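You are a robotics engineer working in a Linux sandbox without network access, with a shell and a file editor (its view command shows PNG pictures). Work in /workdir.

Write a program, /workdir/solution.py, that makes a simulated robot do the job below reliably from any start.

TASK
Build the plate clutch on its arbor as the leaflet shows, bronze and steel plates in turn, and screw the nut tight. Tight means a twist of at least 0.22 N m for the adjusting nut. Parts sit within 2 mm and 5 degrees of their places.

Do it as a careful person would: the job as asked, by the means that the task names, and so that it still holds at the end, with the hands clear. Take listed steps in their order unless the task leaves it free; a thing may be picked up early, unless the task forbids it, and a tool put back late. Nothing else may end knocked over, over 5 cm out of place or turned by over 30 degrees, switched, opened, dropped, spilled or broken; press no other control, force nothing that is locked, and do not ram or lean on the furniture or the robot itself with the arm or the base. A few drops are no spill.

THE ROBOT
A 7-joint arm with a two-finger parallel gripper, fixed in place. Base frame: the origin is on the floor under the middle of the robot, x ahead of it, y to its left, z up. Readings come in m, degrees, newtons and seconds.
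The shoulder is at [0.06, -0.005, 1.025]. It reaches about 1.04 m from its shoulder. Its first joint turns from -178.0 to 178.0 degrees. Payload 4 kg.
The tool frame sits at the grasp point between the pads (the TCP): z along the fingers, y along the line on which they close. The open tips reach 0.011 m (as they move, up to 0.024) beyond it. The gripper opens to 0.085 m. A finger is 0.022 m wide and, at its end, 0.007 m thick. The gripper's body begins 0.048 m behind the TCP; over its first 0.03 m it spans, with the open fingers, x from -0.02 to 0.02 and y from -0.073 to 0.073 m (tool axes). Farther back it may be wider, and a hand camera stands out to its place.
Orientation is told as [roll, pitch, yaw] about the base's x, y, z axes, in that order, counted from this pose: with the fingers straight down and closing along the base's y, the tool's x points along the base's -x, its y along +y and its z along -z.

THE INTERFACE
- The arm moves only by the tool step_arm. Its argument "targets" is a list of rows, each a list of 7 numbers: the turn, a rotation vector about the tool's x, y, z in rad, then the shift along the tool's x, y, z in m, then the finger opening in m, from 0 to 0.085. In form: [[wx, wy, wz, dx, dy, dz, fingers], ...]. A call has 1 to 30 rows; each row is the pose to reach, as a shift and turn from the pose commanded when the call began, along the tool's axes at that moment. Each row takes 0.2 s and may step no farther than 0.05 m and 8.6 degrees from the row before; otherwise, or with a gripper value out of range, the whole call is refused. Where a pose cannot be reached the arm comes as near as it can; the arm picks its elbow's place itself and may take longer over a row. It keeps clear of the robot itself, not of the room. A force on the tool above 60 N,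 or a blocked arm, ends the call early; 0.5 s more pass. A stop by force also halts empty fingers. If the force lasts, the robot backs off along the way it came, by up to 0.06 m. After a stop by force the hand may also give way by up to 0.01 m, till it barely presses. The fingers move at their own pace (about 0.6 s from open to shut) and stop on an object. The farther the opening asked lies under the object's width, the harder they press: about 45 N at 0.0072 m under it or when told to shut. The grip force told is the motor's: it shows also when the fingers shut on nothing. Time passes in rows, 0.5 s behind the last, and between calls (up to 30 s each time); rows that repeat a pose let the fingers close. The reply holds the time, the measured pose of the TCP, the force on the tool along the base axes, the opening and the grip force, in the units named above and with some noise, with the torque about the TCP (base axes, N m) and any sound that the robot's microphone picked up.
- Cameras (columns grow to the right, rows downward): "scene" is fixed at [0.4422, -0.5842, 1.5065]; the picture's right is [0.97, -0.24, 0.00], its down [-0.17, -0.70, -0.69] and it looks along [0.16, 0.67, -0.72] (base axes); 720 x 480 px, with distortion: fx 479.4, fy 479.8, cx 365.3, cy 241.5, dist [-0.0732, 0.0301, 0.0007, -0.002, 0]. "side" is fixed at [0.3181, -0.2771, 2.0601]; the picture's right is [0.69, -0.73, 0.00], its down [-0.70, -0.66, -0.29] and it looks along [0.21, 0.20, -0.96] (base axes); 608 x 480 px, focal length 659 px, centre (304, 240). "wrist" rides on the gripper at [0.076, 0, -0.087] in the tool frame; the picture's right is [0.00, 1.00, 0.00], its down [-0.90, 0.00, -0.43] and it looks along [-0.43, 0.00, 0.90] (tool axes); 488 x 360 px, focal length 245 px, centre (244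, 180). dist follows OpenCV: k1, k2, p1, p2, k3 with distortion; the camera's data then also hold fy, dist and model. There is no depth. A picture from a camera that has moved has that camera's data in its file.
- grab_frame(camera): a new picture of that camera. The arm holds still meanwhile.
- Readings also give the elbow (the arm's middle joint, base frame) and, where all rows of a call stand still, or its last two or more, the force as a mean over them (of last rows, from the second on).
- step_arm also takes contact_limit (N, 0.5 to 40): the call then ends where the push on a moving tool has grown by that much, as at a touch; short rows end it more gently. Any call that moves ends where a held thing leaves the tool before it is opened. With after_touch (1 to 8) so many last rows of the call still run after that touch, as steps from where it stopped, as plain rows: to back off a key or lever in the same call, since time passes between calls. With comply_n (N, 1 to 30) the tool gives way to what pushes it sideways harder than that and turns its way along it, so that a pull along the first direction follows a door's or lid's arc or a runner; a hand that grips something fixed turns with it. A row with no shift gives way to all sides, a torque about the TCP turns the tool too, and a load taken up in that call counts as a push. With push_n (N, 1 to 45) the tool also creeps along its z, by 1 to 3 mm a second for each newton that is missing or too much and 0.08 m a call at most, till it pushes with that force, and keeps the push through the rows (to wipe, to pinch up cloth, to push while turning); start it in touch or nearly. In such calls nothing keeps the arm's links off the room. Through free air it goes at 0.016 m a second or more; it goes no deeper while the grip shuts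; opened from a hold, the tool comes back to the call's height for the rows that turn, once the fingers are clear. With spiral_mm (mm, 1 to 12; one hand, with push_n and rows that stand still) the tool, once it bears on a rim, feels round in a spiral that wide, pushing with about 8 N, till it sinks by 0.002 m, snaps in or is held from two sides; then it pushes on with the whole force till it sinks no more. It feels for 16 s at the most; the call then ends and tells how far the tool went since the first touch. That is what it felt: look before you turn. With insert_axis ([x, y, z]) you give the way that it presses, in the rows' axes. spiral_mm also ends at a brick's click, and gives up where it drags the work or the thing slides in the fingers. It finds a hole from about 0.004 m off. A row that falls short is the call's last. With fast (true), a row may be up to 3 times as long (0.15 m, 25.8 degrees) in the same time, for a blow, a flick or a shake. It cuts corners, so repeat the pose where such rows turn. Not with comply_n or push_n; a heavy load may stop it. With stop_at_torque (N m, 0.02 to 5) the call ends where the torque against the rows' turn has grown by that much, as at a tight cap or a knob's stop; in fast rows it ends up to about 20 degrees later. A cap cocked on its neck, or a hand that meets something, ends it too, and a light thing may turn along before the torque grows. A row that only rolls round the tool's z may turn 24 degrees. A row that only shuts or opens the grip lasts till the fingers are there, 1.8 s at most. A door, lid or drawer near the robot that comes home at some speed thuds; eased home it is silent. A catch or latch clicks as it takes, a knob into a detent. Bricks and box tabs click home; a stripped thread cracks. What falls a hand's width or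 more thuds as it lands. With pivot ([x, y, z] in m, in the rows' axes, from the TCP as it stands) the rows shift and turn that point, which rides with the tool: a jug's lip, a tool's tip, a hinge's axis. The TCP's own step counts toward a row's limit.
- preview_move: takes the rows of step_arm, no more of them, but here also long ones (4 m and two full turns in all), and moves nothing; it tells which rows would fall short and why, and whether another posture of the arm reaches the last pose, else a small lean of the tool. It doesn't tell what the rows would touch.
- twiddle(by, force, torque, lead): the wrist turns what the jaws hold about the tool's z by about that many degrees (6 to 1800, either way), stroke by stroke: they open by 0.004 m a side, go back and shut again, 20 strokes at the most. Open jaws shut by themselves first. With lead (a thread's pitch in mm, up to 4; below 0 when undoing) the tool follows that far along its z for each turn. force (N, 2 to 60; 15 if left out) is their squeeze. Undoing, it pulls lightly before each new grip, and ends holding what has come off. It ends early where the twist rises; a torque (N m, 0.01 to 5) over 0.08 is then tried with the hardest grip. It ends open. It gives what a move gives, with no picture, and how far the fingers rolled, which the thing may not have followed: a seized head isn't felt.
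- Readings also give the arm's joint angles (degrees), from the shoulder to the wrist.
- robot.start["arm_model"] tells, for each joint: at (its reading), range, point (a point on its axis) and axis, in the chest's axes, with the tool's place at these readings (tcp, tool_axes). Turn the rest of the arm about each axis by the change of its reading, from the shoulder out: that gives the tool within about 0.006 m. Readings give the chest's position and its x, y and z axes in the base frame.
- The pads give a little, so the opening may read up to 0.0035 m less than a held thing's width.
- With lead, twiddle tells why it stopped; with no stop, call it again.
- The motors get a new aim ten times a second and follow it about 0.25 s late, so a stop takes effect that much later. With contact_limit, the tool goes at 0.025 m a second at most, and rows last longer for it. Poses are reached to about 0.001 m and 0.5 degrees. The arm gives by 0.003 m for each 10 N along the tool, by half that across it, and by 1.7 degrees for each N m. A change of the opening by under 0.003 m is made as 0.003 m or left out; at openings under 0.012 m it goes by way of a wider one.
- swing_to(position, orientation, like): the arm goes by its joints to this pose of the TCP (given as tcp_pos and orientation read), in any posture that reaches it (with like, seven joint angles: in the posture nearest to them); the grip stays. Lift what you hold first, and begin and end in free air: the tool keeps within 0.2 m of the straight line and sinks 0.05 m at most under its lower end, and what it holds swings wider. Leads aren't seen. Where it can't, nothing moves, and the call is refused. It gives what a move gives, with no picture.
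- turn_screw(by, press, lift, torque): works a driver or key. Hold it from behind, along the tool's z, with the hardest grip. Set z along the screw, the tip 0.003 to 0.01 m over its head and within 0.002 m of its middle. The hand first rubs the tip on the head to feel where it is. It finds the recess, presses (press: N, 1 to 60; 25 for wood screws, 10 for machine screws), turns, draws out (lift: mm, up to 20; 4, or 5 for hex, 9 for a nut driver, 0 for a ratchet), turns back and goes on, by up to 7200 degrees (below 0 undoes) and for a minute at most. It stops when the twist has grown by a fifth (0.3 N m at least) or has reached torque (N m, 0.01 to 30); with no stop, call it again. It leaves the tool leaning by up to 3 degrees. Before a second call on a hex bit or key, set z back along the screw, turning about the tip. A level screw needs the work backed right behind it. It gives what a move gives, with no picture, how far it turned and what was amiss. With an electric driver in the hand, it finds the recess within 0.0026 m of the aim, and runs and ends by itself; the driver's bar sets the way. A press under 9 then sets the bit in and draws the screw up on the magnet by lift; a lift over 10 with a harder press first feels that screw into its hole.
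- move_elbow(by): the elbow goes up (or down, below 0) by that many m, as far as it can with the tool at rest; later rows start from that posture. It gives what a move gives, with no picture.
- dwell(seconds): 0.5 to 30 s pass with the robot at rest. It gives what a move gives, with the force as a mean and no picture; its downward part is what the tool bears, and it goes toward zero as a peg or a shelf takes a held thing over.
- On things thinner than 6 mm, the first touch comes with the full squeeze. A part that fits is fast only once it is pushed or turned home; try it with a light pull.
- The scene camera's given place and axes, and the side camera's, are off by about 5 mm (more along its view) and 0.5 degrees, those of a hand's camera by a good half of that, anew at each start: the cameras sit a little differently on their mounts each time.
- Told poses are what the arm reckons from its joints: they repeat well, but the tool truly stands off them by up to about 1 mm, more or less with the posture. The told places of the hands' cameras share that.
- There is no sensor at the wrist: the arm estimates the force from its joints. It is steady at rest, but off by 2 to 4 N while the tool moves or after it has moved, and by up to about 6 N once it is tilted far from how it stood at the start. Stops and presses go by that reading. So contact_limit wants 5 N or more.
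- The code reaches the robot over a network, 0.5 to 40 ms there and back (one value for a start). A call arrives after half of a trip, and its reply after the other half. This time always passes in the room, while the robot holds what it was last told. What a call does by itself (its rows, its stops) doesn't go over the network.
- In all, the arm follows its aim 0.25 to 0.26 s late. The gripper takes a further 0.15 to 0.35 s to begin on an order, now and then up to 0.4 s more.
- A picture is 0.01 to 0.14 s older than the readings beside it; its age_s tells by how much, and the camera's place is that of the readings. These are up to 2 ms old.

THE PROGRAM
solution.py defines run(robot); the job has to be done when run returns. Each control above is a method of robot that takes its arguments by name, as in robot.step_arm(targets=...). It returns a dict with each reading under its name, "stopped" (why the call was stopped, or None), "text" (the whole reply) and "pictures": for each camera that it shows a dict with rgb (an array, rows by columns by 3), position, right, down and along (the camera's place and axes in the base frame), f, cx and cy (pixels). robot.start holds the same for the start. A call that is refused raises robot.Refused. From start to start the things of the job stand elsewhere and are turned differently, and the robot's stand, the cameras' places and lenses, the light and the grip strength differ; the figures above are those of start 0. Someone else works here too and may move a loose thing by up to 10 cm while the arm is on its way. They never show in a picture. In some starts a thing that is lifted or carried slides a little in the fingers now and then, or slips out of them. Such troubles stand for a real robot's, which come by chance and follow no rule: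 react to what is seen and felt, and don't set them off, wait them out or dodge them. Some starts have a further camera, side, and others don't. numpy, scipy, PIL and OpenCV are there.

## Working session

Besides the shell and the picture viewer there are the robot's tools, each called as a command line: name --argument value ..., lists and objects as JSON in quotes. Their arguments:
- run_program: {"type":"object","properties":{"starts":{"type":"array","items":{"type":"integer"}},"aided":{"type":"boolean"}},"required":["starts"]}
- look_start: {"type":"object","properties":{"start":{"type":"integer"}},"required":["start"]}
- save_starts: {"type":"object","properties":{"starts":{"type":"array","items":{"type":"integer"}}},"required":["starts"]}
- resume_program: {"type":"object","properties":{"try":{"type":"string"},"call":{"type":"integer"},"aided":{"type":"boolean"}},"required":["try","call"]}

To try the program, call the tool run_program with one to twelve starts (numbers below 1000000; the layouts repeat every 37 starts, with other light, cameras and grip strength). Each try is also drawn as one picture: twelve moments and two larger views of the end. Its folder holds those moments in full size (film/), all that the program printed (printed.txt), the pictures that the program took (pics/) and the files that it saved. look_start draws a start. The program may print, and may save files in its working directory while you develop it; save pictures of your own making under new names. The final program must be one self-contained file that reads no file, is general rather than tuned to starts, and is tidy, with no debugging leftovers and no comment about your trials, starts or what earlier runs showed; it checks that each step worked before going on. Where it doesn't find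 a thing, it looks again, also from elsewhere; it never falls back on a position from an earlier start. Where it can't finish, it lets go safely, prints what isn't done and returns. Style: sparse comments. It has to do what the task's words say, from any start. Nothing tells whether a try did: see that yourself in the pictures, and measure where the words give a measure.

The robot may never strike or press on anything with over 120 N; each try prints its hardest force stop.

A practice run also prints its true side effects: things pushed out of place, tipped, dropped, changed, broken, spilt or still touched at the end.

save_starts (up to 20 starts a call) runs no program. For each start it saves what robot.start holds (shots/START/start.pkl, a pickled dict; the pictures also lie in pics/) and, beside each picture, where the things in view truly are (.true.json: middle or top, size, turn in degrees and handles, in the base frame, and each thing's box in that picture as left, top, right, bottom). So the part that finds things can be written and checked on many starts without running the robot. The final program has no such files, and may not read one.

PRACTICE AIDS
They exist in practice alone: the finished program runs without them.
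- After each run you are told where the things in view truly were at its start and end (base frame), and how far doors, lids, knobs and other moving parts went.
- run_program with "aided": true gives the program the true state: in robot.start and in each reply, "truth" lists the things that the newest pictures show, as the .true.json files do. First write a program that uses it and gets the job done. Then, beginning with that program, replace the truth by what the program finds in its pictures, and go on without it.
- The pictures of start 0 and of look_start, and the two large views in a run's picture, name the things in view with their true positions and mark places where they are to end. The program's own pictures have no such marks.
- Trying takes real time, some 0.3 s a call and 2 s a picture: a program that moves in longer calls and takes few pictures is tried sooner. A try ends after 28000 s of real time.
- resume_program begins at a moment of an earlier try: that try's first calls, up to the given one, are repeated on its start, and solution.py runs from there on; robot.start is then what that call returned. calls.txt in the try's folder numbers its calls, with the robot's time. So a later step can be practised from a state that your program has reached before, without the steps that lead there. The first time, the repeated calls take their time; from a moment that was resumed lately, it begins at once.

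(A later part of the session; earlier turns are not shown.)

```bash
cd /workdir && cat src/g_job.py
```

```text
# ---------------------------------------------------------------- the job

USUAL_TABLE = 0.74
PEG_SEAT = 19 * MM
PEG_TOP = 25 * MM
STUD_TOP = 90 * MM
PITCH = 1.5
TURNING_TORQUE = 0.33
SURE_TORQUE = 0.25
PRESS = 45
ON_PEGS = (WASHER, BRONZE, STEEL, COLLAR)
INSIDE_PRONGS = (HUB, STEEL, PRESSURE)
STACK = [(WASHER, 22), (DRUM, 26), (HUB, 38), (BRONZE, 38), (STEEL, 42), (BRONZE, 46), (STEEL, 50), (BRONZE, 54),
         (STEEL, 58), (BRONZE, 62), (PRESSURE, 66), (COLLAR, 77), (NUT, 81)]


class Job:
    def __init__(self, robot):
        self.robot = robot
        self.arm = Arm(robot)
        self.table = USUAL_TABLE
        self.arbor = self.terrain = self.grip_height = None
        self.parts, self.pegs = [], []
        self.done = 0

    def unfold(self):
        home = Pose(np.array([0.54, 0.0, 1.05]), hand_axes(0))
        try:
            self.arm.take(self.robot.swing_to(position=home.p.tolist(), orientation=[0, 0, 180],
                                              like=[0, 30, 0, 80, 0, 70, 0]))
        except self.robot.Refused:
            self.arm.move(self.arm.goal.raised(max(0.0, home.p[2] - self.arm.goal.p[2])))
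        self.arm.move(home, WIDE_OPEN)

    def find_arbor(self):
        for x, y in [(0.63, 0.03), (0.63, 0.25), (0.63, -0.2), (0.5, 0.0), (0.75, 0.0)]:
            score, guess = spot_arbor(self.arm.look_at(np.array([x, y, USUAL_TABLE]), 0.38), USUAL_TABLE)
            if score > 0.35 and self.measure_arbor(guess):
                return
        raise Trouble("the arbor was not found")

    def measure_arbor(self, guess):
        """Calibrates the camera on the arbor and feels for the height of its stud."""
        arm = self.arm
        score, guess = spot_arbor(arm.look_at(guess.p, 0.28), guess.p[2])
        if score < 0.35:
            return False
        views = []
        for height, heading in [(0.18, 0), (0.125, 90), (0.125, -90), (0.12, 0)]:
            arm.move(Pose(guess.raised(height).p, hand_axes(heading)))
            views.append(arm.look())
        arbor = calibrate(views, guess)
        arm.move(Pose(arbor.raised(0.135).p, hand_axes(0)))
        arm.grip(0.0)
        if not arm.feel_down(0.035, 7):
            raise Trouble("the arbor's stud was not felt")
        table = arm.tool.p[2] - tip_reach(0.0) - STUD_TOP
        arm.move(arm.goal.raised(0.05))
        self.arbor = calibrate(views, level(*arbor.p[:2], table, arbor.yaw))
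        self.table = table
        if min(view.support(ARBOR, self.arbor)[0] for view in views) > 0.35:
            return True
        arm.mount[:] = 0
        return False

    def survey(self, sought=None, shift=0.0):
        """Maps the table and lists the parts; a sought kind is looked for at every height where it could lie."""
        spots = [(-0.08, 0), (-0.08, -0.27), (0.1, -0.27), (0.1, 0), (0.1, 0.25), (-0.08, 0.25)]
        views = [self.arm.look_at(self.arbor.p + (x - shift, y * (1 + 3 * shift) + shift, 0)) for x, y in spots]
        wanted = [(part, PEG_SEAT * (part in ON_PEGS)) for part in dict(STACK)]
        wanted += [(sought, height) for height in (0.0, BOARD_TOP, PEG_TOP) if sought and (sought, height) not in wanted]
        wanted = [(part, self.table + height) for part, height in wanted]
        found = agree(views, [seen for view in views for seen in sweep(view, wanted, self.arbor.p, 0.47 + 2 * shift)])
        found = [seen for seen in found if apart(seen.pose.p, self.arbor.p) > 0.02]
        self.pegs = self.pegs or [seen.pose.p for seen in found if seen.kind in ON_PEGS and seen.score > 0.5]
        self.terrain = Terrain(views, self.arbor.p)
        for point in self.pegs + [self.arbor.p]:
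            self.terrain.flatten(point, 0.075, BOARD_TOP)
        self.parts = [seen for seen in found if self.terrain.surrounds(seen)]
        for seen in self.parts:
            self.terrain.flatten(seen.pose.p, seen.kind.width / 2 + 0.03, BOARD_TOP)
            self.terrain.flatten(seen.pose.p, seen.kind.width / 2 + 3 * MM, 0.0)

    def choose(self, part):
        """The nearest of the clearest sightings of this kind, or None."""
        needed = sum(kind is part for kind, _ in STACK[self.done:])
        stock = [seen for seen in self.parts if seen.kind is part][:needed]
        return min(stock, key=lambda seen: apart(seen.pose.p, SHOULDER), default=None)

    def examine(self, part, near):
        """Measures a part whose height is not known."""
        above = np.array([min(near[0], self.arbor.p[0] + 0.1), near[1], max(near[2], self.table)])
        seen = locate([self.arm.look_at(above + (0, side, 0), 0.24) for side in (-0.07, 0.07)], part, near)
        for height in (0.0, BOARD_TOP, PEG_SEAT):
            if abs(seen.pose.p[2] - self.table - height) < 2 * MM and seen.pose.tilt < 5:
                seen.pose = level(*seen.pose.p[:2], self.table + height, seen.pose.yaw)
        return seen if seen.score > 0.35 else None

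    def search(self, part, near):
        for shift in (0.0, 0.06, 0.12):
            self.survey(part, shift)
            stock = [seen for seen in self.parts if seen.kind is part]
            for rough in sorted(stock, key=lambda seen: apart(seen.pose.p, near) - seen.score / 2):
                seen = self.examine(part, rough.pose.p)
                if seen:
                    return seen
        raise Trouble(f"the {part.name} was not found")

    # ------------------------------------------------------------ handling

    def posts(self):
        """Everything known to stand on the table, as upright cylinders."""
        posts = [(*seen.pose.p[:2], seen.kind.width / 2 + MM, seen.pose.p[2] + seen.kind.height) for seen in self.parts]
        posts += [(*peg[:2], 11 * MM, self.table + PEG_TOP) for peg in self.pegs]
        posts += [(*self.arbor.p[:2], 8 * MM, self.table + STUD_TOP),
                  (*self.arbor.p[:2], 29 * MM, self.table + STACK[self.done][1] * MM)]
        if DRUM in dict(STACK[:self.done]):
            posts += [(*self.arbor(np.r_[prong, 0])[:2], 5 * MM, self.table + BRONZE.entry)
                      for prong in polygon(4, 26.4 * MM, 45)]
        return np.array(posts)

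    def aloft(self, tool, hold=None):
        """That pose of the tool at the height where it clears all the parts."""
        lowest = lowest_tip(tool, 0.04) if hold is None else (tool @ hold.pose).p[2]
        return tool.raised(self.table + CARRY_HEIGHT - lowest)

    def go(self, target, hold=None, **options):
        stop = self.arm.move(target, **options)
        if hold and not self.arm.holds(hold.kind):
            raise Mishap("it slipped out of the fingers")
        if stop:
            raise Mishap(stop)

    def travel(self, target, hold=None, **options):
        """Crosses the table no farther out than the arbor, which keeps the hand off the leaflet."""
        limit = apart(self.arbor.p, SHOULDER) + 0.08
        for end in (self.arm.goal, target):
            beyond = apart(end.p, SHOULDER) - limit
            if beyond > 0 and apart(self.arm.goal.p, target.p) > 0.1:
                self.go(end.shifted(beyond * unit((SHOULDER - end.p) * (1, 1, 0))), hold, **options)
        self.go(target, hold, **options)

    def withdraw(self):
        """Lets go of whatever is held and lifts the hand straight up."""
        arm = self.arm
        if arm.fingers == 0:
            arm.grip(arm.reply["opening"] + 9 * MM)
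        above = self.aloft(arm.goal)
        if above.p[2] > arm.goal.p[2]:
            arm.move(above, step=0.02)

    def pick(self, seen, shunned):
        """Takes the part and lifts it. Returns it as it should sit in the tool's frame."""
        arm, part = self.arm, seen.kind
        self.parts = [other for other in self.parts if not (other.kind is part and overlap(other, seen))]
        on_peg = any(np.linalg.norm(peg - seen.pose.p) < 5 * MM for peg in self.pegs)
        support = self.table + BOARD_TOP if on_peg else seen.pose.p[2]
        grasp, opening = plan_grasp(seen, support, self.terrain, self.posts(), shunned)
        self.travel(self.aloft(grasp), fingers=WIDE_OPEN)
        seen = settle(arm.look(), part, seen.pose, 7)
        if seen.score < 0.35:
            raise Mishap("it is no longer where it was seen")
        grasp, opening = plan_grasp(seen, support, self.terrain, self.posts(), shunned)
        self.go(self.aloft(grasp), fingers=opening)
        for leg in (grasp.raised(part.height + 8 * MM), grasp):
            if arm.move(leg, step=5 * MM, contact_limit=9) and arm.tool.p[2] > grasp.p[2] + 1.5 * MM:
                shunned.append(heading_of(grasp.R))
                raise Mishap("the fingers met something on the way down")
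            arm.align(leg, tries=2)
        arm.grip(0.0)
        if not arm.holds(part):
            raise Mishap("the fingers missed it")
        hold = Sighting(part, arm.tool.inverse() @ seen.pose, seen.score)
        hold.pose.p[1] -= hold.pose((0, 0, part.grip_height))[1]
        self.go(arm.goal.raised(0.02), hold, step=0.007)
        self.go(self.aloft(arm.goal, hold), hold, step=0.02)
        return hold

    def set_aside(self, hold):
        """Puts the part on a free spot of the table, to be taken with a better grip."""
        spot = self.terrain.free_spot(self.arbor.p, self.posts())
        place = level(*spot, -heading_of(hold.pose.R.T))
        self.travel(self.aloft(place @ hold.pose.inverse(), hold), hold)
        hold = self.check_grip(hold)
        self.go(self.aloft(place @ hold.pose.inverse(), hold), hold)
        self.arm.feel_down(CARRY_HEIGHT + 4 * MM)
        self.withdraw()
        return Sighting(hold.kind, place, hold.score)

    def check_grip(self, hold):
        seen = fit_in_hand(self.arm.look(), hold.kind, self.arm.tool, hold.pose)
        return seen if seen.score > 0.3 else hold

    # ------------------------------------------------------------ assembling

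    def seating(self, hold, height, twist=0.0):
        """The tool's pose that has the held part on the arbor's axis and keyed to it, fingers between the prongs."""
        part = hold.kind
        yaws = self.arbor.yaw + twist + np.arange(0, 360, part.period) if part.period else [-heading_of(hold.pose.R.T)]
        tools = [level(*self.arbor.raised(height).p, yaw) @ hold.pose.inverse() for yaw in yaws]
        return min(tools, key=lambda tool: abs(heading_of(tool.R)) / 10 + self.off_gap(part, tool) + 20 * stretch(tool))

    def off_gap(self, part, tool):
        return abs(wrap(heading_of(tool.R) - self.arbor.yaw, 90)) if part in INSIDE_PRONGS else 0.0

    def awkward(self, hold):
        """Whether the part cannot be put on as it is held."""
        part, tool = hold.kind, self.seating(hold, CARRY_HEIGHT)
        off_centre = abs(hold.pose((0, 0, part.grip_height))[0])
        return (tool.tilt > part.most_lean + 2 or self.off_gap(part, tool) > 8 or stretch(tool) > WRIST_REACH + 0.012
                or (part is NUT and off_centre > 1.5 * MM))

    def height_of(self, hold):
        return (self.arm.tool @ hold.pose).p[2] - self.table

    def lower(self, hold, seat, twist):
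        """Feels the part down the arbor. Returns whether it got past its closest fit."""
        arm, part = self.arm, hold.kind
        arm.align(self.seating(hold, STUD_TOP + 4 * MM, twist))
        if part.entry < STUD_TOP and not arm.feel_down(STUD_TOP + MM - part.entry):
            arm.align(self.seating(hold, part.entry + 3 * MM, twist))
        overhang = max(0.0, (arm.tool @ hold.pose).p[2] - lowest_tip(arm.tool, part.width))
        engaged = max(seat + 2 * MM, part.entry - 6 * MM)
        for search in (False, True):
            if search and self.height_of(hold) > engaged:
                arm.feel_around()
            if arm.holds(part) and self.height_of(hold) > seat + overhang + MM:
                arm.feel_down(self.height_of(hold) - seat + 2 * MM)
            if not arm.holds(part):
                raise Mishap("it slipped out of the fingers")
        return self.height_of(hold) < max(engaged, seat + overhang + MM)

    def put_on(self, hold, seat):
        """Puts the held part on the arbor. Returns None then, or else the part as it was set aside."""
        for twist in (0, 0, 3, -3):
            if self.awkward(hold):
                break
            self.travel(self.seating(hold, CARRY_HEIGHT), hold)
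            hold = self.check_grip(hold)
            if self.awkward(hold):
                break
            if self.start_nut(hold) if hold.kind is NUT else self.lower(hold, seat, twist):
                self.withdraw()
                return None
            self.go(self.aloft(self.arm.goal, hold), hold, step=0.01)
        return self.set_aside(hold)

    def inspect(self, part, seat):
        """The part as it sits on the arbor, or None."""
        self.arm.move(Pose(self.arbor.raised(0.125).p, hand_axes(0)), WIDE_OPEN)
        place = self.arbor.raised(seat)
        seen = settle(self.arm.look(), part, place, 1, [0])
        if seen.score > 0.35 and self.seated(seen, seat):
            return seen
        seen = self.examine(part, self.arbor.raised(max(seat, part.entry - 0.01)).p)
        return seen if seen and seen.pose.p[2] > place.p[2] - 2.5 * MM else None

    def seated(self, seen, seat):
        error = self.arbor.raised(seat).inverse() @ seen.pose
        return (np.linalg.norm(error.p[:2]) < 2 * MM and error.p[2] < 2 * MM and error.tilt < 5
                and (not seen.kind.period or abs(wrap(error.yaw, seen.kind.period)) < 5))

    def install(self, part, seat):
        """Brings a part of this kind to its seat, taking it anew as often as is needed."""
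        seen, near, shunned = self.choose(part), self.arbor.p, []
        for _ in range(8):
            seen = seen or self.search(part, near)
            try:
                seen = self.put_on(self.pick(seen, shunned), seat)
                near = self.arm.tool.p
            except Mishap as mishap:
                print(f"{part.name}: {mishap}")
                seen, near = None, self.arm.tool.p
                self.withdraw()
            if seen is None and apart(near, self.arbor.p) < 0.05:
                seen = self.inspect(part, seat)
                if seen and (part is NUT or self.seated(seen, seat)):
                    return
        raise Trouble(f"the {part.name} could not be put on")

    # ------------------------------------------------------------ the nut

    def start_nut(self, hold):
        """Sets the nut on the stud and turns it onto the thread. Returns whether it met the stud."""
        arm = self.arm
        arm.align(self.seating(hold, STUD_TOP + 4 * MM))
        if not arm.feel_down(0.016, 8) or not arm.holds(NUT):
            return False
        self.grip_height = arm.tool.p[2] - self.height_of(hold)
        self.twiddle(720)
        self.run_down()
        return True

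    def twiddle(self, by):
        arm = self.arm
        stop = arm.take(self.robot.twiddle(by=by, force=15, torque=TURNING_TORQUE, lead=PITCH * np.sign(by)))["stopped"]
        arm.fingers = arm.reply["opening"]
        return stop

    def run_down(self):
        arm = self.arm
        for _ in range(6):
            arm.align(Pose(np.r_[self.arbor.p[:2], arm.tool.p[2]], hand_axes(heading_of(arm.goal.R))), tries=2)
            if self.twiddle(1800):
                return

    def press_and_turn(self):
        """Presses the fingertips on the nut and turns, which gives more twist than a weak grip can.

        Returns the height of the nut and the twists that it bore.
        """
        arm = self.arm
        above = Pose(self.arbor.raised(0.135).p, hand_axes(30))
        arm.move(above, 0.02)
        arm.align(above, tries=1)
        rest, rest_twist = arm.force, arm.reply["moment"][2]
        if not arm.feel_down(0.022, 8):
            return np.inf, []
        height = lowest_tip(arm.tool, 0.02) - NUT.height - self.table
        for _ in range(8):
            excess = arm.force - rest - PRESS * UP
            if abs(excess).max() < 3:
                break
            arm.move(arm.goal.shifted(0.5 * MM * excess), step=4 * MM, pressing=True)
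        twists = []
        while len(twists) < 5 and arm.force[2] - rest[2] > PRESS / 2:
            drift = np.r_[1.5 * (self.arbor.p - arm.tool.p)[:2], 0.4 * MM * (arm.force[2] - rest[2] - PRESS)]
            if arm.move(Pose(arm.goal.p + drift, arm.goal.R @ turn("z", 6)), step=3 * MM, pressing=True):
                break
            twists.append(arm.reply["moment"][2] - rest_twist)
        for _ in range(3):
            if not arm.move(Pose(np.r_[arm.tool.p[:2], above.p[2]], arm.tool.R), step=8 * MM):
                break
        return height, twists[1:]

    def tighten(self, seat):
        arm, twists = self.arm, []
        for _ in range(8):
            height, stroke = self.press_and_turn()
            twists += stroke
            if height > seat + 1.5 * MM or len(twists) >= 8 and np.mean(twists[-8:]) < SURE_TORQUE / 2:
                arm.grip(NUT.width + 16 * MM)
                arm.move(Pose(np.r_[self.arbor.p[:2], self.grip_height + min(height, STUD_TOP)], hand_axes(0)), step=0.01)
                self.run_down()
                self.withdraw()
                twists = []
            elif len(twists) >= 8 and np.mean(twists[-8:]) > SURE_TORQUE:
                return
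        raise Trouble("the nut could not be shown to be tight")

    def build(self):
        self.unfold()
        self.find_arbor()
        self.survey()
        for part, seat in STACK:
            self.install(part, seat * MM)
            if part is NUT:
                self.tighten(seat * MM)
            self.done += 1

    def clear_off(self):
        self.withdraw()
        self.arm.move(self.arm.goal.raised(0.05), WIDE_OPEN)
```

```bash
cd /workdir && python3 lg.py 021 | cut -c1-200; cat dev.py
```

```text
== 021_start1
washer stop: the arm fell short t78 p[725.9, 60.2, 785.1] h-0 l0 F[0.1, 0.1, -0.2] o46.4
washer stop: the arm fell short t79 p[725.0, 60.9, 856.7] h-0 l0 F[0.4, 1.0, -0.6] o46.4
steel  stop: the arm fell short t328 p[725.0, 59.8, 820.8] h-1 l6 F[-0.2, 0.0, 0.4] o53.9
steel  stop: the arm fell short t329 p[724.7, 59.6, 857.4] h-1 l6 F[0.7, -0.6, 0.6] o53.9
adjust stop:  row 1: the arm was blocked 627 p[727.5, 60.0, 860.0] h7 l2 F[-2.0, 0.2, 3.1] o19.6
adjust stop:  row 1: the arm was blocked 638 p[725.2, 60.0, 859.9] h30 l2 F[-1.1, -0.2, 2.9] o19.6
adjust stop:  row 2: the arm was blocked 646 p[729.1, 59.8, 860.6] h7 l4 F[-2.6, 0.2, 3.9] o19.6
adjust stop:  row 1: the arm was blocked 659 p[727.8, 57.6, 860.2] h12 l2 F[-0.4, -0.7, 2.7] o19.6
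adjust stop:  row 1: the arm was blocked (hand on something outside); the t686 p[727.8, 58.7, 860.3] h12 l2 F[-1.1, -1.7, 2.7] o18.7
grip 37.0 twiddle 720.0 880.0 264.0! press 80.5/0.50x2 80.7/0.16x2 80.6/0.25x1 80.7/0.42x2 80.6/0.39x1
== 021_start10
washer MISHAP in pick the fingers met something on the way down t83 p[418.7, -209.7, 766.7] h-24 l0 F[0.2, -1.4, 1.5] o74.5
survey 22 0.7396 [574.4, -139.7, 739.6] -0.0 [('st 12
washer EXAMINE #23 ( (0.61), [409.3, -150.2, 739.6], 'err [-0.7, 0.8, 0.1] yaw -0.2 tilt 0.0/0')
adjust ASIDE [682.4, -139.7, 739.6]
grip 29.8 twiddle 720.0 750.0 603.0 481.0! press 80.6/0.26x4 80.5/0.34x4
== 021_start11
washer stop:  row 5: the held thing left the tool 89 p[540.8, -164.2, 844.4] h58 l0 F[0.5, 2.5, 1.3] o28.0
washer MISHAP in pick it slipped out of the fingers t89 p[540.8, -164.2, 844.4] h58 l0 F[0.5, 2.5, 1.3] o28.0
survey 22 0.7396 [674.9, -91.3, 739.6] 0.2 [('ste' 12
washer EXAMINE #23 ( (0.6), [542.1, -163.3, 739.6], 'err [0.1, -1.3, 0.1] yaw 0.7 tilt 0.0/0')
hub grip #28 score 0.49  moved [-0.1, 0.4, -0.0] [0.0, 0.0, -1.3] err [-0.5, -1.1, 0.0] yaw 0.5 tilt 0.4/0
hub SPIRAL  row 3: it sank and bears again, or is held from two sides 185 p[674.0, -90.6, 815.8] h-1 l1 F[-0.1, 3.4, 2.2] o22.0
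steel  SPIRAL  row 3: it sank and bears again, or is held from two sides 252 p[674.0, -89.7, 804.2] h-1 l1 F[1.5, 1.0, 1.4] o45.6
steel  SPIRAL  row 3: it sank and bears again, or is held from two sides 385 p[674.8, -90.6, 820.5] h-0 l4 F[0.8, -0.6, 2.5] o45.2
grip 34.7 twiddle 720.0 730.0 418.0! press 80.5/0.13x4 80.6/0.26x4 80.6/0.26x4
== 021_start2
drum MISHAP in pick the fingers missed it t118 p[700.7, -86.8, 777.9] h-3 l3 F[-0.9, 0.0, -0.9] o0.0
survey 25 0.7397 [624.7, -40.6, 739.7] -0.2 [('ste 11
drum EXAMINE #26 ( (0.59), [725.2, -38.3, 739.8], 'err [0.3, -3.2, -0.5] yaw 0.6 tilt 11.7/0')
drum stop:  row 4: the held thing left the tool 161 p[723.2, -35.0, 853.5] h-62 l6 F[-0.2, 1.8, 0.1] o0.0
drum MISHAP in pick it slipped out of the fingers t161 p[723.2, -35.0, 853.5] h-62 l6 F[-0.2, 1.8, 0.1] o0.0
survey 34 0.7397 [624.7, -40.6, 739.7] -0.2 [('ste 11
drum EXAMINE #35 ( (0.59), [733.6, -56.3, 739.7], 'err [0.0, -3.3, -0.6] yaw 0.6 tilt 10.9/0')
hub grip #37 score 0.60  moved [-7.0, 0.7, 1.4] [0.1, -7.0, 0.8] err [-2.7, -0.4, -1.4] yaw -0.9 tilt 7.1/11
hub ASIDE [516.7, -40.6, 739.7]
steel  SPIRAL  row 3: it sank and bears again, or is held from two sides 359 p[625.3, -40.7, 812.1] h0 l0 F[-1.6, 0.2, 2.2] o45.3
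steel  grip #57 score 0.77  moved [6.8, 0.4, -0.0] [-0.0, -0.0, -0.6] err [-0.4, -0.8, 0.1] yaw 0.2 tilt 0.1/0
steel  SPIRAL None t434 p[613.6, -44.3, 830.1] h0 l0 F[-0.3, 3.2, 8.9] o45.3
steel  lower False h 70.9 seat 58 t436 p[613.3, -44.2, 830.4] h1 l0 F[-0.7, 1.9, 3.0] o45.3
steel  grip #58 score 0.72  moved [5.0, 0.6, 0.0] [0.0, 0.1, -0.7] err [-0.4, -1.0, -0.1] yaw -1.4 tilt 0.1/0
steel  SPIRAL None t462 p[609.2, -43.9, 830.3] h-2 l1 F[-0.3, -0.7, 8.8] o45.3
steel  lower False h 70.8 seat 58 t464 p[608.8, -43.8, 830.3] h-2 l1 F[0.2, -0.6, 1.9] o45.3
steel  SPIRAL None t490 p[609.6, -46.2, 830.2] h2 l1 F[-1.8, 4.8, 9.3] o45.3
steel  lower False h 71.0 seat 58 t491 p[609.3, -46.1, 830.3] h2 l1 F[-1.0, 2.4, 1.8] o45.3
steel  SPIRAL  row 3: it sank and bears again, or is held from two sides 516 p[615.6, -33.1, 830.8] h-6 l2 F[-0.9, 1.8, 2.4] o45.3
steel  lower False h 71.2 seat 58 t517 p[616.1, -32.9, 830.4] h-6 l2 F[-0.8, 1.9, 2.9] o45.3
steel  ASIDE [516.7, -40.6, 739.7]
steel  SPIRAL None t570 p[623.7, -39.5, 832.6] h-1 l1 F[-5.0, 2.2, 8.4] o45.3
steel  lower False h 69.8 seat 58 t571 p[624.4, -38.8, 832.8] h-0 l1 F[-1.1, 2.3, 0.2] o45.3
steel  SPIRAL None t596 p[625.7, -41.3, 830.2] h1 l1 F[-4.5, 3.8, 8.8] o45.3
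steel  lower False h 67.2 seat 58 t597 p[625.6, -41.4, 830.1] h1 l1 F[-1.1, 2.4, 1.6] o45.3
steel  grip #65 score 0.80  moved [-1.1, 0.1, 1.0] [0.0, -5.4, 0.8] err [-1.2, -0.7, -1.0] yaw -0.5 tilt 5.1/4
steel  SPIRAL  row 3: it sank and bears again, or is held from two sides 614 p[622.2, -40.3, 820.8] h4 l5 F[-1.7, 1.4, 0.9] o45.3
bronze SPIRAL  row 3: it sank and bears again, or is held from two sides 647 p[624.8, -41.4, 819.2] h1 l0 F[0.2, 3.4, 2.3] o57.9
pressu grip #71 score 0.48  moved [0.9, -0.7, 0.1] [0.0, 0.1, -0.8] err [-0.9, 1.2, 1.9] yaw -1.3 tilt 0.4/0
pressu SPIRAL  row 3: it sank and bears again, or is held from two sides 690 p[623.5, -40.7, 833.0] h88 l6 F[-0.3, 2.8, 1.8] o45.6
pressu lower False h 68.6 seat 66 t691 p[623.8, -40.7, 832.7] h88 l6 F[-2.0, 2.6, 7.8] o45.6
pressu grip #72 score 0.61  moved [-0.7, 0.3, 0.8] [-0.0, 5.5, 0.2] err [-0.2, -0.3, 0.6] yaw -1.6 tilt 5.5/3
pressu stop: the arm fell short t703 p[625.2, -38.1, 832.4] h89 l1 F[-2.0, 2.1, 2.2] o54.9
pressu stop: the arm fell short t704 p[624.1, -38.5, 855.2] h89 l1 F[-1.5, 0.5, 0.0] o54.9
thrust stop:  row 5: the held thing left the tool 750 p[500.9, -143.2, 866.5] h0 l0 F[-1.2, -0.1, 0.6] o22.8
thrust MISHAP in pick it slipped out of the fingers t750 p[500.9, -143.2, 866.5] h0 l0 F[-1.2, -0.1, 0.6] o22.8
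survey 84 0.7397 [624.7, -40.6, 739.7] -0.2 [('adj 3
thrust EXAMINE #85 ( (0.82), [510.4, -136.1, 739.7], 'err [-0.6, -0.1, 0.2] yaw 0.0 tilt 0.0/0')
grip 43.3 twiddle 720.0 730.0 419.0! press 80.7/0.33x4 80.4/0.28x4
== 021_start3
washer grip #13 score 0.84  moved [2.6, -0.7, -0.1] [0.0, -0.1, -0.0] err [-0.2, 0.6, -0.2] yaw 0.0 tilt 0.0/1
drum SPIRAL  row 3: it sank and bears again, or is held from two sides 117 p[625.0, -89.8, 787.6] h-0 l1 F[1.6, -0.6, -2.2] o58.0
bronze grip #28 score 0.75  moved [-0.5, -0.4, -0.1] [0.1, -0.2, -0.4] err [-0.8, 0.3, -1.8] yaw 0.6 tilt 0.4/2
steel  grip #31 score 0.85  moved [3.7, -0.6, 0.0] [0.0, 0.0, 0.3] err [-0.1, 0.3, -0.6] yaw -0.3 tilt 0.2/1
bronze grip #40 score 0.64  moved [-4.6, -0.7, -0.1] [0.0, -0.3, 0.6] err [-1.5, 0.7, -2.1] yaw 0.3 tilt 0.5/2
thrust grip #46 score 0.69  moved [0.5, -0.7, -0.0] [0.0, -0.0, 0.0] err [-0.8, 0.6, -1.7] yaw 0.0 tilt 0.4/1
thrust stop:  row 4: the held thing left the tool 432 p[522.9, -462.8, 848.2] h-120 l9 F[0.6, -1.0, 1.1] o19.1
thrust MISHAP in pick it slipped out of the fingers t432 p[522.9, -462.8, 848.2] h-120 l9 F[0.6, -1.0, 1.1] o19.1
survey 55 0.7392000000000001 [624.4, -89.6, 739.2] 5
thrust EXAMINE #56 ( (0.84), [520.9, -463.1, 739.2], 'err [-0.1, 0.9, -0.3] yaw 0.0 tilt 0.0/0')
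thrust MISHAP in pick the fingers missed it t476 p[520.4, -462.8, 766.0] h60 l1 F[0.4, 1.1, -1.0] o0.0
survey 64 0.7392000000000001 [624.4, -89.6, 739.2] 5
thrust EXAMINE #65 ( (0.84), [497.1, -402.3, 739.2], 'err [-0.9, 0.7, -0.3] yaw 0.0 tilt 0.0/0')
grip 44.4 twiddle 720.0 740.0 424.0! press 80.9/0.41x4 80.6/0.20x4
== 021_start5
adjust grip #49 score 0.73  moved [-0.5, -0.7, 0.0] [-0.0, 0.0, 0.0] err [1.6, 0.4, 0.1] yaw 0.0 tilt 0.6/1
grip 30.1 twiddle 720.0 730.0 450.0! press 80.9/0.39x4 80.7/0.00x0 80.7/0.42x4
== 021_start6
washer grip #13 score 0.83  moved [0.7, 0.4, -0.2] [-0.0, -4.9, 0.0] err [-1.2, -1.3, -1.5] yaw 0.0 tilt 4.8/3
drum grip #16 score 0.56  moved [-0.9, 0.6, 0.0] [0.1, 0.0, -0.8] err [-1.5, -1.1, -1.7] yaw -0.3 tilt 0.3/0
drum SPIRAL  row 3: it sank and bears again, or is held from two sides 113 p[723.4, -90.5, 787.8] h-16 l13 F[-0.6, -1.7, -2.0] o58.0
drum stop:  row 4: the held thing left the tool 130 p[549.8, -107.0, 856.1] h-29 l0 F[-0.9, -0.7, -0.5] o0.0
drum MISHAP in pick it slipped out of the fingers t130 p[549.8, -107.0, 856.1] h-29 l0 F[-0.9, -0.7, -0.5] o0.0
survey 25 0.7387 [724.4, -91.2, 738.7] -0.1 [('ste 11
drum EXAMINE #26 ( (0.58), [551.3, -112.8, 738.0], 'err [-1.1, -3.5, -2.2] yaw -0.7 tilt 8.5/0')
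drum MISHAP in pick the fingers missed it t165 p[550.9, -109.3, 775.4] h-89 l0 F[-0.4, -0.8, -1.4] o0.0
survey 34 0.7387 [724.4, -91.2, 738.7] -0.1 [('ste 11
drum EXAMINE #35 ( (0.6), [600.3, -174.2, 736.0], 'err [-0.9, -2.9, -4.1] yaw -0.9 tilt 8.3/0')
hub grip #37 score 0.43  moved [-4.3, 1.0, -0.0] [0.0, 0.1, -0.4] err [-4.6, -2.1, -3.8] yaw -0.7 tilt 0.1/8
hub grip #38 score 0.58  moved [1.6, -0.5, -3.8] [0.0, -9.2, 0.4] err [0.2, -1.3, 0.1] yaw -1.1 tilt 8.8/8
hub ASIDE [616.4, -91.2, 738.7]
hub grip #40 score 0.53  moved [0.3, 0.5, -0.0] [0.0, -0.0, -0.5] err [-1.1, -1.4, -1.6] yaw -0.7 tilt 0.1/0
bronze grip #43 score 0.83  moved [0.1, 0.8, 0.0] [0.0, -0.0, -0.1] err [-1.2, -2.1, -0.9] yaw -0.1 tilt 0.4/0
steel  grip #46 score 0.74  moved [5.9, 0.5, 0.1] [-0.0, 0.1, -6.7] err [0.1, -2.0, 0.2] yaw 0.7 tilt 0.2/0
steel  SPIRAL  row 3: it sank and bears again, or is held from two sides 323 p[719.4, -90.5, 803.5] h-7 l1 F[-0.2, -3.5, 2.1] o45.2
bronze grip #49 score 0.78  moved [-0.6, 0.7, -0.0] [-0.1, -0.0, 0.5] err [-1.7, -1.9, -1.6] yaw -0.7 tilt 0.4/1
bronze SPIRAL  row 3: it sank and bears again, or is held from two sides 360 p[724.8, -92.4, 800.3] h0 l2 F[0.3, -1.9, 1.0] o58.0
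steel  grip #52 score 0.78  moved [-0.1, 0.6, -0.0] [-0.1, -0.0, -0.2] err [-0.7, -2.0, -1.9] yaw 0.1 tilt 0.2/1
steel  SPIRAL  row 3: it sank and bears again, or is held from two sides 398 p[721.0, -90.9, 812.2] h-1 l6 F[-0.8, -0.2, 1.1] o45.2
bronze grip #55 score 0.70  moved [0.3, 0.7, 0.0] [0.0, 0.0, -0.3] err [-0.7, -1.3, -1.9] yaw 0.1 tilt 0.2/1
steel  grip #58 score 0.75  moved [-1.5, 0.9, -0.0] [0.0, 0.0, 1.1] err [-0.9, -1.8, -1.1] yaw -1.4 tilt 0.1/1
pressu grip #64 score 0.63  moved [-0.3, 0.9, -0.0] [0.0, 0.0, 1.2] err [0.2, -1.6, -0.8] yaw 0.4 tilt 0.9/0
pressu ASIDE [616.4, -91.2, 738.7]
pressu grip #66 score 0.65  moved [-0.8, 0.5, 0.0] [-0.0, 0.1, -0.3] err [-1.3, -1.9, -1.4] yaw -0.5 tilt 0.2/0
thrust grip #69 score 0.58  moved [-0.8, 1.0, 0.0] [0.0, 0.0, -0.0] err [-0.9, -1.6, -1.3] yaw 0.0 tilt 0.2/1
adjust grip #72 score 0.74  moved [-0.1, 0.7, -0.0] [-0.0, -0.0, 0.0] err [-0.6, -2.1, -1.3] yaw 0.0 tilt 0.3/0
adjust stop:  row 2: the arm was blocked 831 p[727.8, -92.6, 859.3] h1 l4 F[-0.6, -1.2, 3.5] o19.2
adjust stop:  row 2: the arm was blocked 846 p[728.0, -92.7, 859.5] h1 l3 F[-1.1, -1.2, 2.1] o19.2
adjust stop:  row 2: the arm was blocked 860 p[727.3, -92.0, 859.2] h6 l3 F[-0.6, -2.3, 3.3] o19.2
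adjust stop:  row 1: the arm was blocked 871 p[723.8, -90.3, 859.4] h30 l2 F[-1.3, -0.8, 4.5] o19.2
adjust stop:  row 2: the arm was blocked 891 p[726.9, -92.4, 859.3] h6 l3 F[-1.0, -1.4, 4.1] o19.2
adjust stop:  row 1: the arm was blocked 904 p[726.4, -94.1, 859.3] h13 l2 F[-0.8, -1.1, 3.8] o18.8
adjust stop:  row 1: the arm was blocked 917 p[727.5, -94.1, 859.3] h12 l2 F[0.0, -0.8, 3.3] o19.2
adjust stop:  row 2: the arm was blocked 931 p[727.4, -94.2, 859.3] h6 l3 F[-0.6, -1.7, 2.7] o19.2
grip 28.5 twiddle 720.0 720.0 540.0 181.0! press 80.6/0.45x3 80.9/0.12x3 80.8/0.09x2 80.7/0.00x0 80.6/0.29x2 80.7/0.33x1 80.7/0.34x1 80.6/0.24x2
== 021_start7
hub grip #19 score 0.58  moved [-6.6, 0.7, -4.8] [-0.0, -15.3, -0.0] err [-4.2, -1.2, -1.8] yaw -0.0 tilt 15.4/0
hub stop: the arm fell short t130 p[509.4, 49.8, 875.8] h-0 l46 F[-3.8, 2.0, 0.2] o22.0
hub MISHAP in set_aside the arm fell short t130 p[509.4, 49.8, 875.8] h-0 l46 F[-3.8, 2.0, 0.2] o22.0
survey 26 0.7394000000000001 [625.4, 59.0, 739.4]  10
survey 32 0.7394000000000001 [625.4, 59.0, 739.4]  10
survey 38 0.7394000000000001 [625.4, 59.0, 739.4]  10
grip 22.2 twiddle press
== 021_start8
washer stop: the arm fell short t74 p[725.2, -140.4, 785.3] h-0 l0 F[0.6, -0.5, 0.0] o46.7
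washer stop: the arm fell short t75 p[725.3, -140.7, 856.8] h-0 l0 F[0.9, 0.8, -1.3] o46.7
steel  stop: the arm fell short t199 p[725.2, -140.2, 804.1] h1 l0 F[1.6, -0.1, -0.7] o54.4
steel  stop: the arm fell short t203 p[678.7, 149.9, 857.7] h1 l0 F[1.5, 0.3, 0.0] o85.1
steel  MISHAP in pick the arm fell short t203 p[678.7, 149.9, 857.7] h1 l0 F[1.5, 0.3, 0.0] o85.1
survey 33 0.7399000000000001 [724.9, -141.2, 739.9 8
steel  EXAMINE #34 ( (0.7), [679.9, 149.6, 758.9], 'err [-0.1, -0.4, -0.1] yaw 0.4 tilt 0.0/0')
adjust stop:  row 1: the arm was blocked 670 p[726.1, -143.6, 860.1] h12 l2 F[-1.7, -0.9, 3.4] o19.5
adjust stop:  row 2: the arm was blocked 685 p[727.6, -143.2, 860.4] h-0 l3 F[-1.5, 0.5, 3.1] o19.2
grip 21.3 twiddle 720.0 720.0 418.0?418.0 it turns too hard, or the strokes slip, at about 0.30  press 80.7/0.42x4 80.7/0.34x1 80.6/0.01x3
== 021_start9
bronze EXAMINE #25 ( (0.38), [674.6, -40.1, 777.4], 'err [-0.3, -0.0, -0.6] yaw -0.3 tilt 1.3/0')
bronze inspect #25 (0.38, [-0.4, 0.3, -0.3], -0.3, 'err [-0.3, -0.0, -0.6] yaw -0.3 tilt 1.3/0')
bronze inspect #31 (0.37, [0.2, -0.0, 0.0], 0.1, 'err [0.2, 0.7, -0.3] yaw 0.1 tilt 0.0/0')
steel  grip #33 score 0.77  moved [5.5, -0.5, 0.1] [0.0, 0.2, -0.8] err [0.1, 0.4, -0.4] yaw -0.3 tilt 0.3/1
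pressu grip #45 score 0.73  moved [-5.7, -0.6, 2.8] [-0.0, 1.9, 0.6] err [-0.7, -0.1, -0.9] yaw 0.5 tilt 2.1/2
grip 35.8 twiddle 720.0 720.0 450.0! press 80.6/0.50x1 80.6/0.09x4 80.8/0.30x4 80.5/0.40x4
import pickle,glob,sys,os
for f in sorted(glob.glob('/workdir/src/[a-y]_*.py')): exec(compile(open(f).read(),f,'exec'))
def ori(o): return Rotation.from_euler('xyz',o,degrees=True).as_matrix()@np.diag([-1.,1,-1])
def loadv(f,mount):
    d=pickle.load(open(f,'rb')); st=d['state']; tool=Pose(np.array(st['tcp_pos']),ori(st['orientation']))
    hand=[tool(s) for s in hand_solids(st['opening'])] if 'hand_solids' in globals() else []
    v=View(d['pictures']['wrist'],mount,hand); v.tool=tool; v.truth=d.get('truth'); v.state=st
    return v
def overlay(v,items,sc=4,half=70,centre=None,mask=False):
    c=np.round(v.project(items[0][1].p if centre is None else centre)).astype(int)
    M=np.float32([[-sc,0,sc*(c[0]+half)],[0,-sc,sc*(c[1]+half)]])
    rgb=v.rgb[...,::-1].copy()
    if mask: rgb[...,2]+=60*(1-v.clear)
    im=cv2.warpAffine(np.clip(rgb,0,255).astype(np.uint8),M,(2*half*sc,2*half*sc),flags=cv2.INTER_CUBIC)
    for sh,pose in items:
        _,uv,n=v.trace(sh,pose)
        for q in uv@M[:,:2].T+M[:,2]: cv2.circle(im,(int(round(q[0])),int(round(q[1]))),1,(255,0,255),-1)
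    return im
def sheet(ims,cols,out):
    ims=list(ims)
    while len(ims)%cols: ims.append(ims[0]*0)
    cv2.imwrite(out,np.vstack([np.hstack(ims[i:i+cols]) for i in range(0,len(ims),cols)]))
def label(im,t): cv2.putText(im,t,(3,14),0,0.5,(0,255,255),1); return im
def arbor_truth(s):
    import json
    for f in glob.glob(f'/workdir/shots/{s%37}/pics/*.true.json'):
        d=json.load(open(f)); d=d if isinstance(d,list) else d.get('things',list(d.values())[0])
        for t in d:
            if t['name']=='clutch washer': return np.round((np.array(t['centre'][:2])+[0.137,-0.27])/0.005)*0.005
np.set_printoptions(suppress=True,linewidth=200,precision=2)
KN={'washer':WASHER,'drum':DRUM,'hub':HUB,'b':BRONZE,'s':STEEL,'press':PRESSURE,'collar':COLLAR,'nut':NUT}
TN={'clutch washer':WASHER,'clutch drum':DRUM,'clutch hub':HUB,'bronze clutch plate':BRONZE,'steel clutch plate':STEEL,'pressure plate':PRESSURE,'thrust collar':COLLAR,'adjusting nut':NUT}
NAMES='washer drum hub b0 s1 b2 s3 b4 s5 b6 press collar nut'.split()
def kn(n): return KN.get(n) or KN[n[0]]
def tpose(t): return level(*t['centre'][:2],t['foot_top_z'][0],t['yaw']-90)
def calib(s):
    m=np.zeros(6); V=[loadv(f'/workdir/runs/010_start{s}/cal{i}.pkl',m) for i in range(4)]; P=level(*arbor_truth(s),0.74)
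    ms=[.003]*3+[.008]*3
    P=refine(V,ARBOR,P,[.002,.002,.0001,0,0,.01],ms,(8,7,6,5,4,3,3,2,2,1.5,1.5,1.5))
    return m,P
def cals(): return pickle.load(open('/workdir/cal.pkl','rb'))
def mkview(d,mount):
    st=d['state']; tool=Pose(np.array(st['tcp_pos']),ori(st['orientation']))
    v=View(d['pictures']['wrist'],mount,[tool(s) for s in hand_solids(st['opening'])]); v.tool=tool; v.truth=d.get('truth'); v.state=st
    return v
def raw(v): return np.ascontiguousarray(v.rgb[::-1,::-1,::-1]).astype(np.uint8)
def alltruth(pics):
    T={}
    for p in pics:
        for t in p['truth'] or []: T[(t['name'],round(t['centre'][0],2),round(t['centre'][1],2))]=t
    return list(T.values())
KINDS={k.name:k for k,_ in STACK}
def loadrun(r):
    d=pickle.load(open(f'/workdir/runs/{r}/log.pkl','rb')); return d
def truthof(v,part,near):
    T=[t for t in v.truth or [] if TN.get(t['name']) is part]
    return min(T,key=lambda t:np.linalg.norm(np.array(t['centre'])-near),default=None)
```

```bash
cd /workdir && ls runs/021_start6; tail -32 runs/021_start6/log.txt | cut -c1-220; tail -30 runs/021_start6/calls.txt | cut -c1-250; ls start0 start0/pics; ls
```

```text
calls.txt
film
film.png
log.pkl
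log.txt
pics
printed.txt
solution.py
    stop: stopped in row 2: the arm was blocked; the commanded pose is now the m t831 p[727.8, -92.6, 859.3] h1 l4 F[-0.6, -1.2, 3.5] o19.2
    stop: stopped in row 1: the held thing left the tool; the commanded pose is  t831 p[727.4, -92.3, 863.9] h1 l4 F[1.0, -0.4, -0.8] o19.2
  press h 80.6 twist 0.45x3 t832 p[727.3, -92.3, 873.9] h1 l4 F[1.7, -1.1, 1.0] o18.8
    stop: stopped in row 6: the force on the tool changed by as much as was aske t836 p[724.4, -91.3, 859.1] h30 l0 F[0.0, -1.4, 0.8] o19.2
    stop: stopped in row 2: the arm was blocked; the commanded pose is now the m t846 p[728.0, -92.7, 859.5] h1 l3 F[-1.1, -1.2, 2.1] o19.2
    stop: stopped in row 1: the held thing left the tool; the commanded pose is  t846 p[727.7, -92.2, 864.0] h0 l3 F[0.9, -2.0, -0.5] o18.8
  press h 80.9 twist 0.12x3 t847 p[727.8, -92.4, 873.6] h0 l3 F[-0.3, -1.2, 0.2] o19.2
    stop: stopped in row 6: the force on the tool changed by as much as was aske t851 p[724.2, -91.4, 859.0] h30 l0 F[-0.6, -1.1, 1.6] o18.8
    stop: stopped in row 2: the arm was blocked; the commanded pose is now the m t860 p[727.3, -92.0, 859.2] h6 l3 F[-0.6, -2.3, 3.3] o19.2
    stop: stopped in row 1: the held thing left the tool; the commanded pose is  t860 p[727.8, -91.7, 863.2] h6 l3 F[0.1, -1.3, -1.3] o19.2
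  press h 80.8 twist 0.09x2 t861 p[727.5, -91.8, 873.8] h6 l3 F[1.5, -1.2, 0.5] o18.8
    stop: stopped in row 6: the force on the tool changed by as much as was aske t865 p[724.6, -91.2, 858.9] h30 l0 F[-1.0, -1.3, 1.0] o18.8
    stop: stopped in row 1: the arm was blocked; the commanded pose is now the m t871 p[723.8, -90.3, 859.4] h30 l2 F[-1.3, -0.8, 4.5] o19.2
    stop: stopped in row 1: the held thing left the tool; the commanded pose is  t872 p[723.7, -90.2, 859.4] h30 l2 F[1.3, -0.4, 1.5] o19.2
    stop: stopped in row 1: the held thing left the tool; the commanded pose is  t877 p[724.8, -94.4, 859.1] h19 l1 F[-0.9, -0.8, 2.8] o19.2
  press h 80.7 twist 0.00x0 t878 p[725.4, -94.2, 872.2] h19 l2 F[0.4, -1.3, -0.1] o18.8
    stop: stopped in row 6: the force on the tool changed by as much as was aske t883 p[724.6, -91.5, 858.9] h30 l0 F[0.5, -1.4, -0.4] o18.8
    stop: stopped in row 2: the arm was blocked; the commanded pose is now the m t891 p[726.9, -92.4, 859.3] h6 l3 F[-1.0, -1.4, 4.1] o19.2
    stop: stopped in row 1: the held thing left the tool; the commanded pose is  t891 p[727.2, -92.7, 863.6] h6 l3 F[0.0, -2.3, 0.0] o19.2
  press h 80.6 twist 0.29x2 t892 p[726.8, -92.5, 873.5] h6 l3 F[0.7, 0.2, -1.4] o18.8
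    stop: stopped in row 6: the force on the tool changed by as much as was aske t897 p[725.1, -91.0, 859.0] h30 l0 F[0.9, -1.7, 0.9] o19.2
    stop: stopped in row 1: the arm was blocked; the commanded pose is now the m t904 p[726.4, -94.1, 859.3] h13 l2 F[-0.8, -1.1, 3.8] o18.8
    stop: stopped in row 1: the held thing left the tool; the commanded pose is  t905 p[727.1, -92.5, 863.8] h12 l2 F[0.1, -0.9, 0.4] o18.8
  press h 80.7 twist 0.33x1 t906 p[726.7, -92.6, 873.5] h12 l2 F[-0.1, -0.6, 0.0] o18.8
    stop: stopped in row 6: the force on the tool changed by as much as was aske t910 p[724.5, -91.4, 858.9] h30 l0 F[0.6, -1.0, 0.7] o19.2
    stop: stopped in row 1: the arm was blocked; the commanded pose is now the m t917 p[727.5, -94.1, 859.3] h12 l2 F[0.0, -0.8, 3.3] o19.2
    stop: stopped in row 1: the held thing left the tool; the commanded pose is  t918 p[727.3, -92.7, 862.6] h12 l2 F[-0.5, -1.5, 0.5] o18.8
  press h 80.7 twist 0.34x1 t918 p[727.1, -92.4, 874.1] h12 l2 F[0.1, -3.6, -0.7] o19.2
    stop: stopped in row 6: the force on the tool changed by as much as was aske t922 p[724.4, -91.5, 858.8] h30 l0 F[0.2, -1.6, 2.1] o19.2
    stop: stopped in row 2: the arm was blocked; the commanded pose is now the m t931 p[727.4, -94.2, 859.3] h6 l3 F[-0.6, -1.7, 2.7] o19.2
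    stop: stopped in row 1: the held thing left the tool; the commanded pose is  t932 p[727.1, -92.8, 862.4] h6 l3 F[-0.2, -0.5, 0.3] o18.8
  press h 80.6 twist 0.24x2 t933 p[726.8, -93.1, 874.2] h6 l3 F[1.7, -1.0, -0.3] o19.2
568 904.3 s step_arm
569 904.9 s step_arm
570 905.8 s step_arm
571 906.9 s step_arm
572 907.7 s step_arm
573 909.7 s step_arm
574 911.4 s step_arm
575 912.5 s step_arm
576 913.5 s step_arm
577 914.2 s step_arm
578 914.9 s step_arm
579 915.7 s step_arm
580 917.0 s step_arm
581 917.6 s step_arm
582 918.5 s step_arm
583 919.7 s step_arm
584 920.4 s step_arm
585 922.4 s step_arm
586 924.1 s step_arm
587 925.3 s step_arm
588 926.2 s step_arm
589 926.9 s step_arm
590 927.7 s step_arm
591 928.4 s step_arm
592 929.1 s step_arm
593 929.9 s step_arm
594 931.3 s step_arm
595 932.0 s step_arm
596 932.9 s step_arm
597 934.3 s step_arm
start0:
pics

start0/pics:
000_scene.json
000_scene.png
000_side.json
000_side.png
000_wrist.json
000_wrist.png
cal.pkl
cal0.py
dev.py
ed.py
geo.py
lg.py
lib0.py
m1.py
m2.py
m3.py
mk.sh
pics
runs
shots
show.py
solution.py
src
start0
t1.py
t10.py
t11.py
t12.py
t13.py
t2.py
t3.py
t4.py
t5.py
t6.py
t7.py
t8.py
t9.py
tail_log.py
tail_survey.py
v
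```

```bash
cd /workdir && ls runs; for r in runs/01[2-9]_*; do echo "== $r $(wc -l < $r/printed.txt) $(wc -l < $r/calls.txt)"; done
```

```text
003_start5
004_start0
005_start0
006_start0
007_start0
008_start0
009_start0
010_start19
010_start2
010_start23
010_start3
010_start5
010_start7
011_start7
012_start7
013_start7
014_start7
015_start7
016_start7
017_start7
018_start7
019_start1
019_start10
019_start12
019_start17
019_start4
019_start8
020_start0
020_start12
020_start4
021_start1
021_start10
021_start11
021_start2
021_start3
021_start5
021_start6
021_start7
021_start8
021_start9
== runs/012_start7 70 377
== runs/013_start7 26 481
== runs/014_start7 237 499
== runs/015_start7 273 681
== runs/016_start7 345 563
== runs/017_start7 23 425
== runs/018_start7 19 430
== runs/019_start1 1 31
== runs/019_start10 1 31
== runs/019_start12 1 31
== runs/019_start17 1 31
== runs/019_start4 1 31
== runs/019_start8 1 31
```

```bash
cd /workdir && grep -l -i "twiddle" runs/*/calls.txt | head -40; grep -h -i -E "twiddle|rolled|torque" runs/01[1-9]*/printed.txt | cut -c1-260 | tail -50
```

```text
runs/007_start0/calls.txt
runs/008_start0/calls.txt
runs/009_start0/calls.txt
runs/011_start7/calls.txt
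runs/012_start7/calls.txt
runs/013_start7/calls.txt
runs/014_start7/calls.txt
runs/015_start7/calls.txt
runs/016_start7/calls.txt
runs/017_start7/calls.txt
runs/018_start7/calls.txt
runs/020_start0/calls.txt
runs/020_start12/calls.txt
runs/020_start4/calls.txt
runs/021_start1/calls.txt
runs/021_start10/calls.txt
runs/021_start11/calls.txt
runs/021_start2/calls.txt
runs/021_start3/calls.txt
runs/021_start5/calls.txt
runs/021_start6/calls.txt
runs/021_start8/calls.txt
runs/021_start9/calls.txt
460.7 367.0 7 the twist at the wrist rose to the torque asked for 0.8516 161.5 [(36.0, 0.828)]
```

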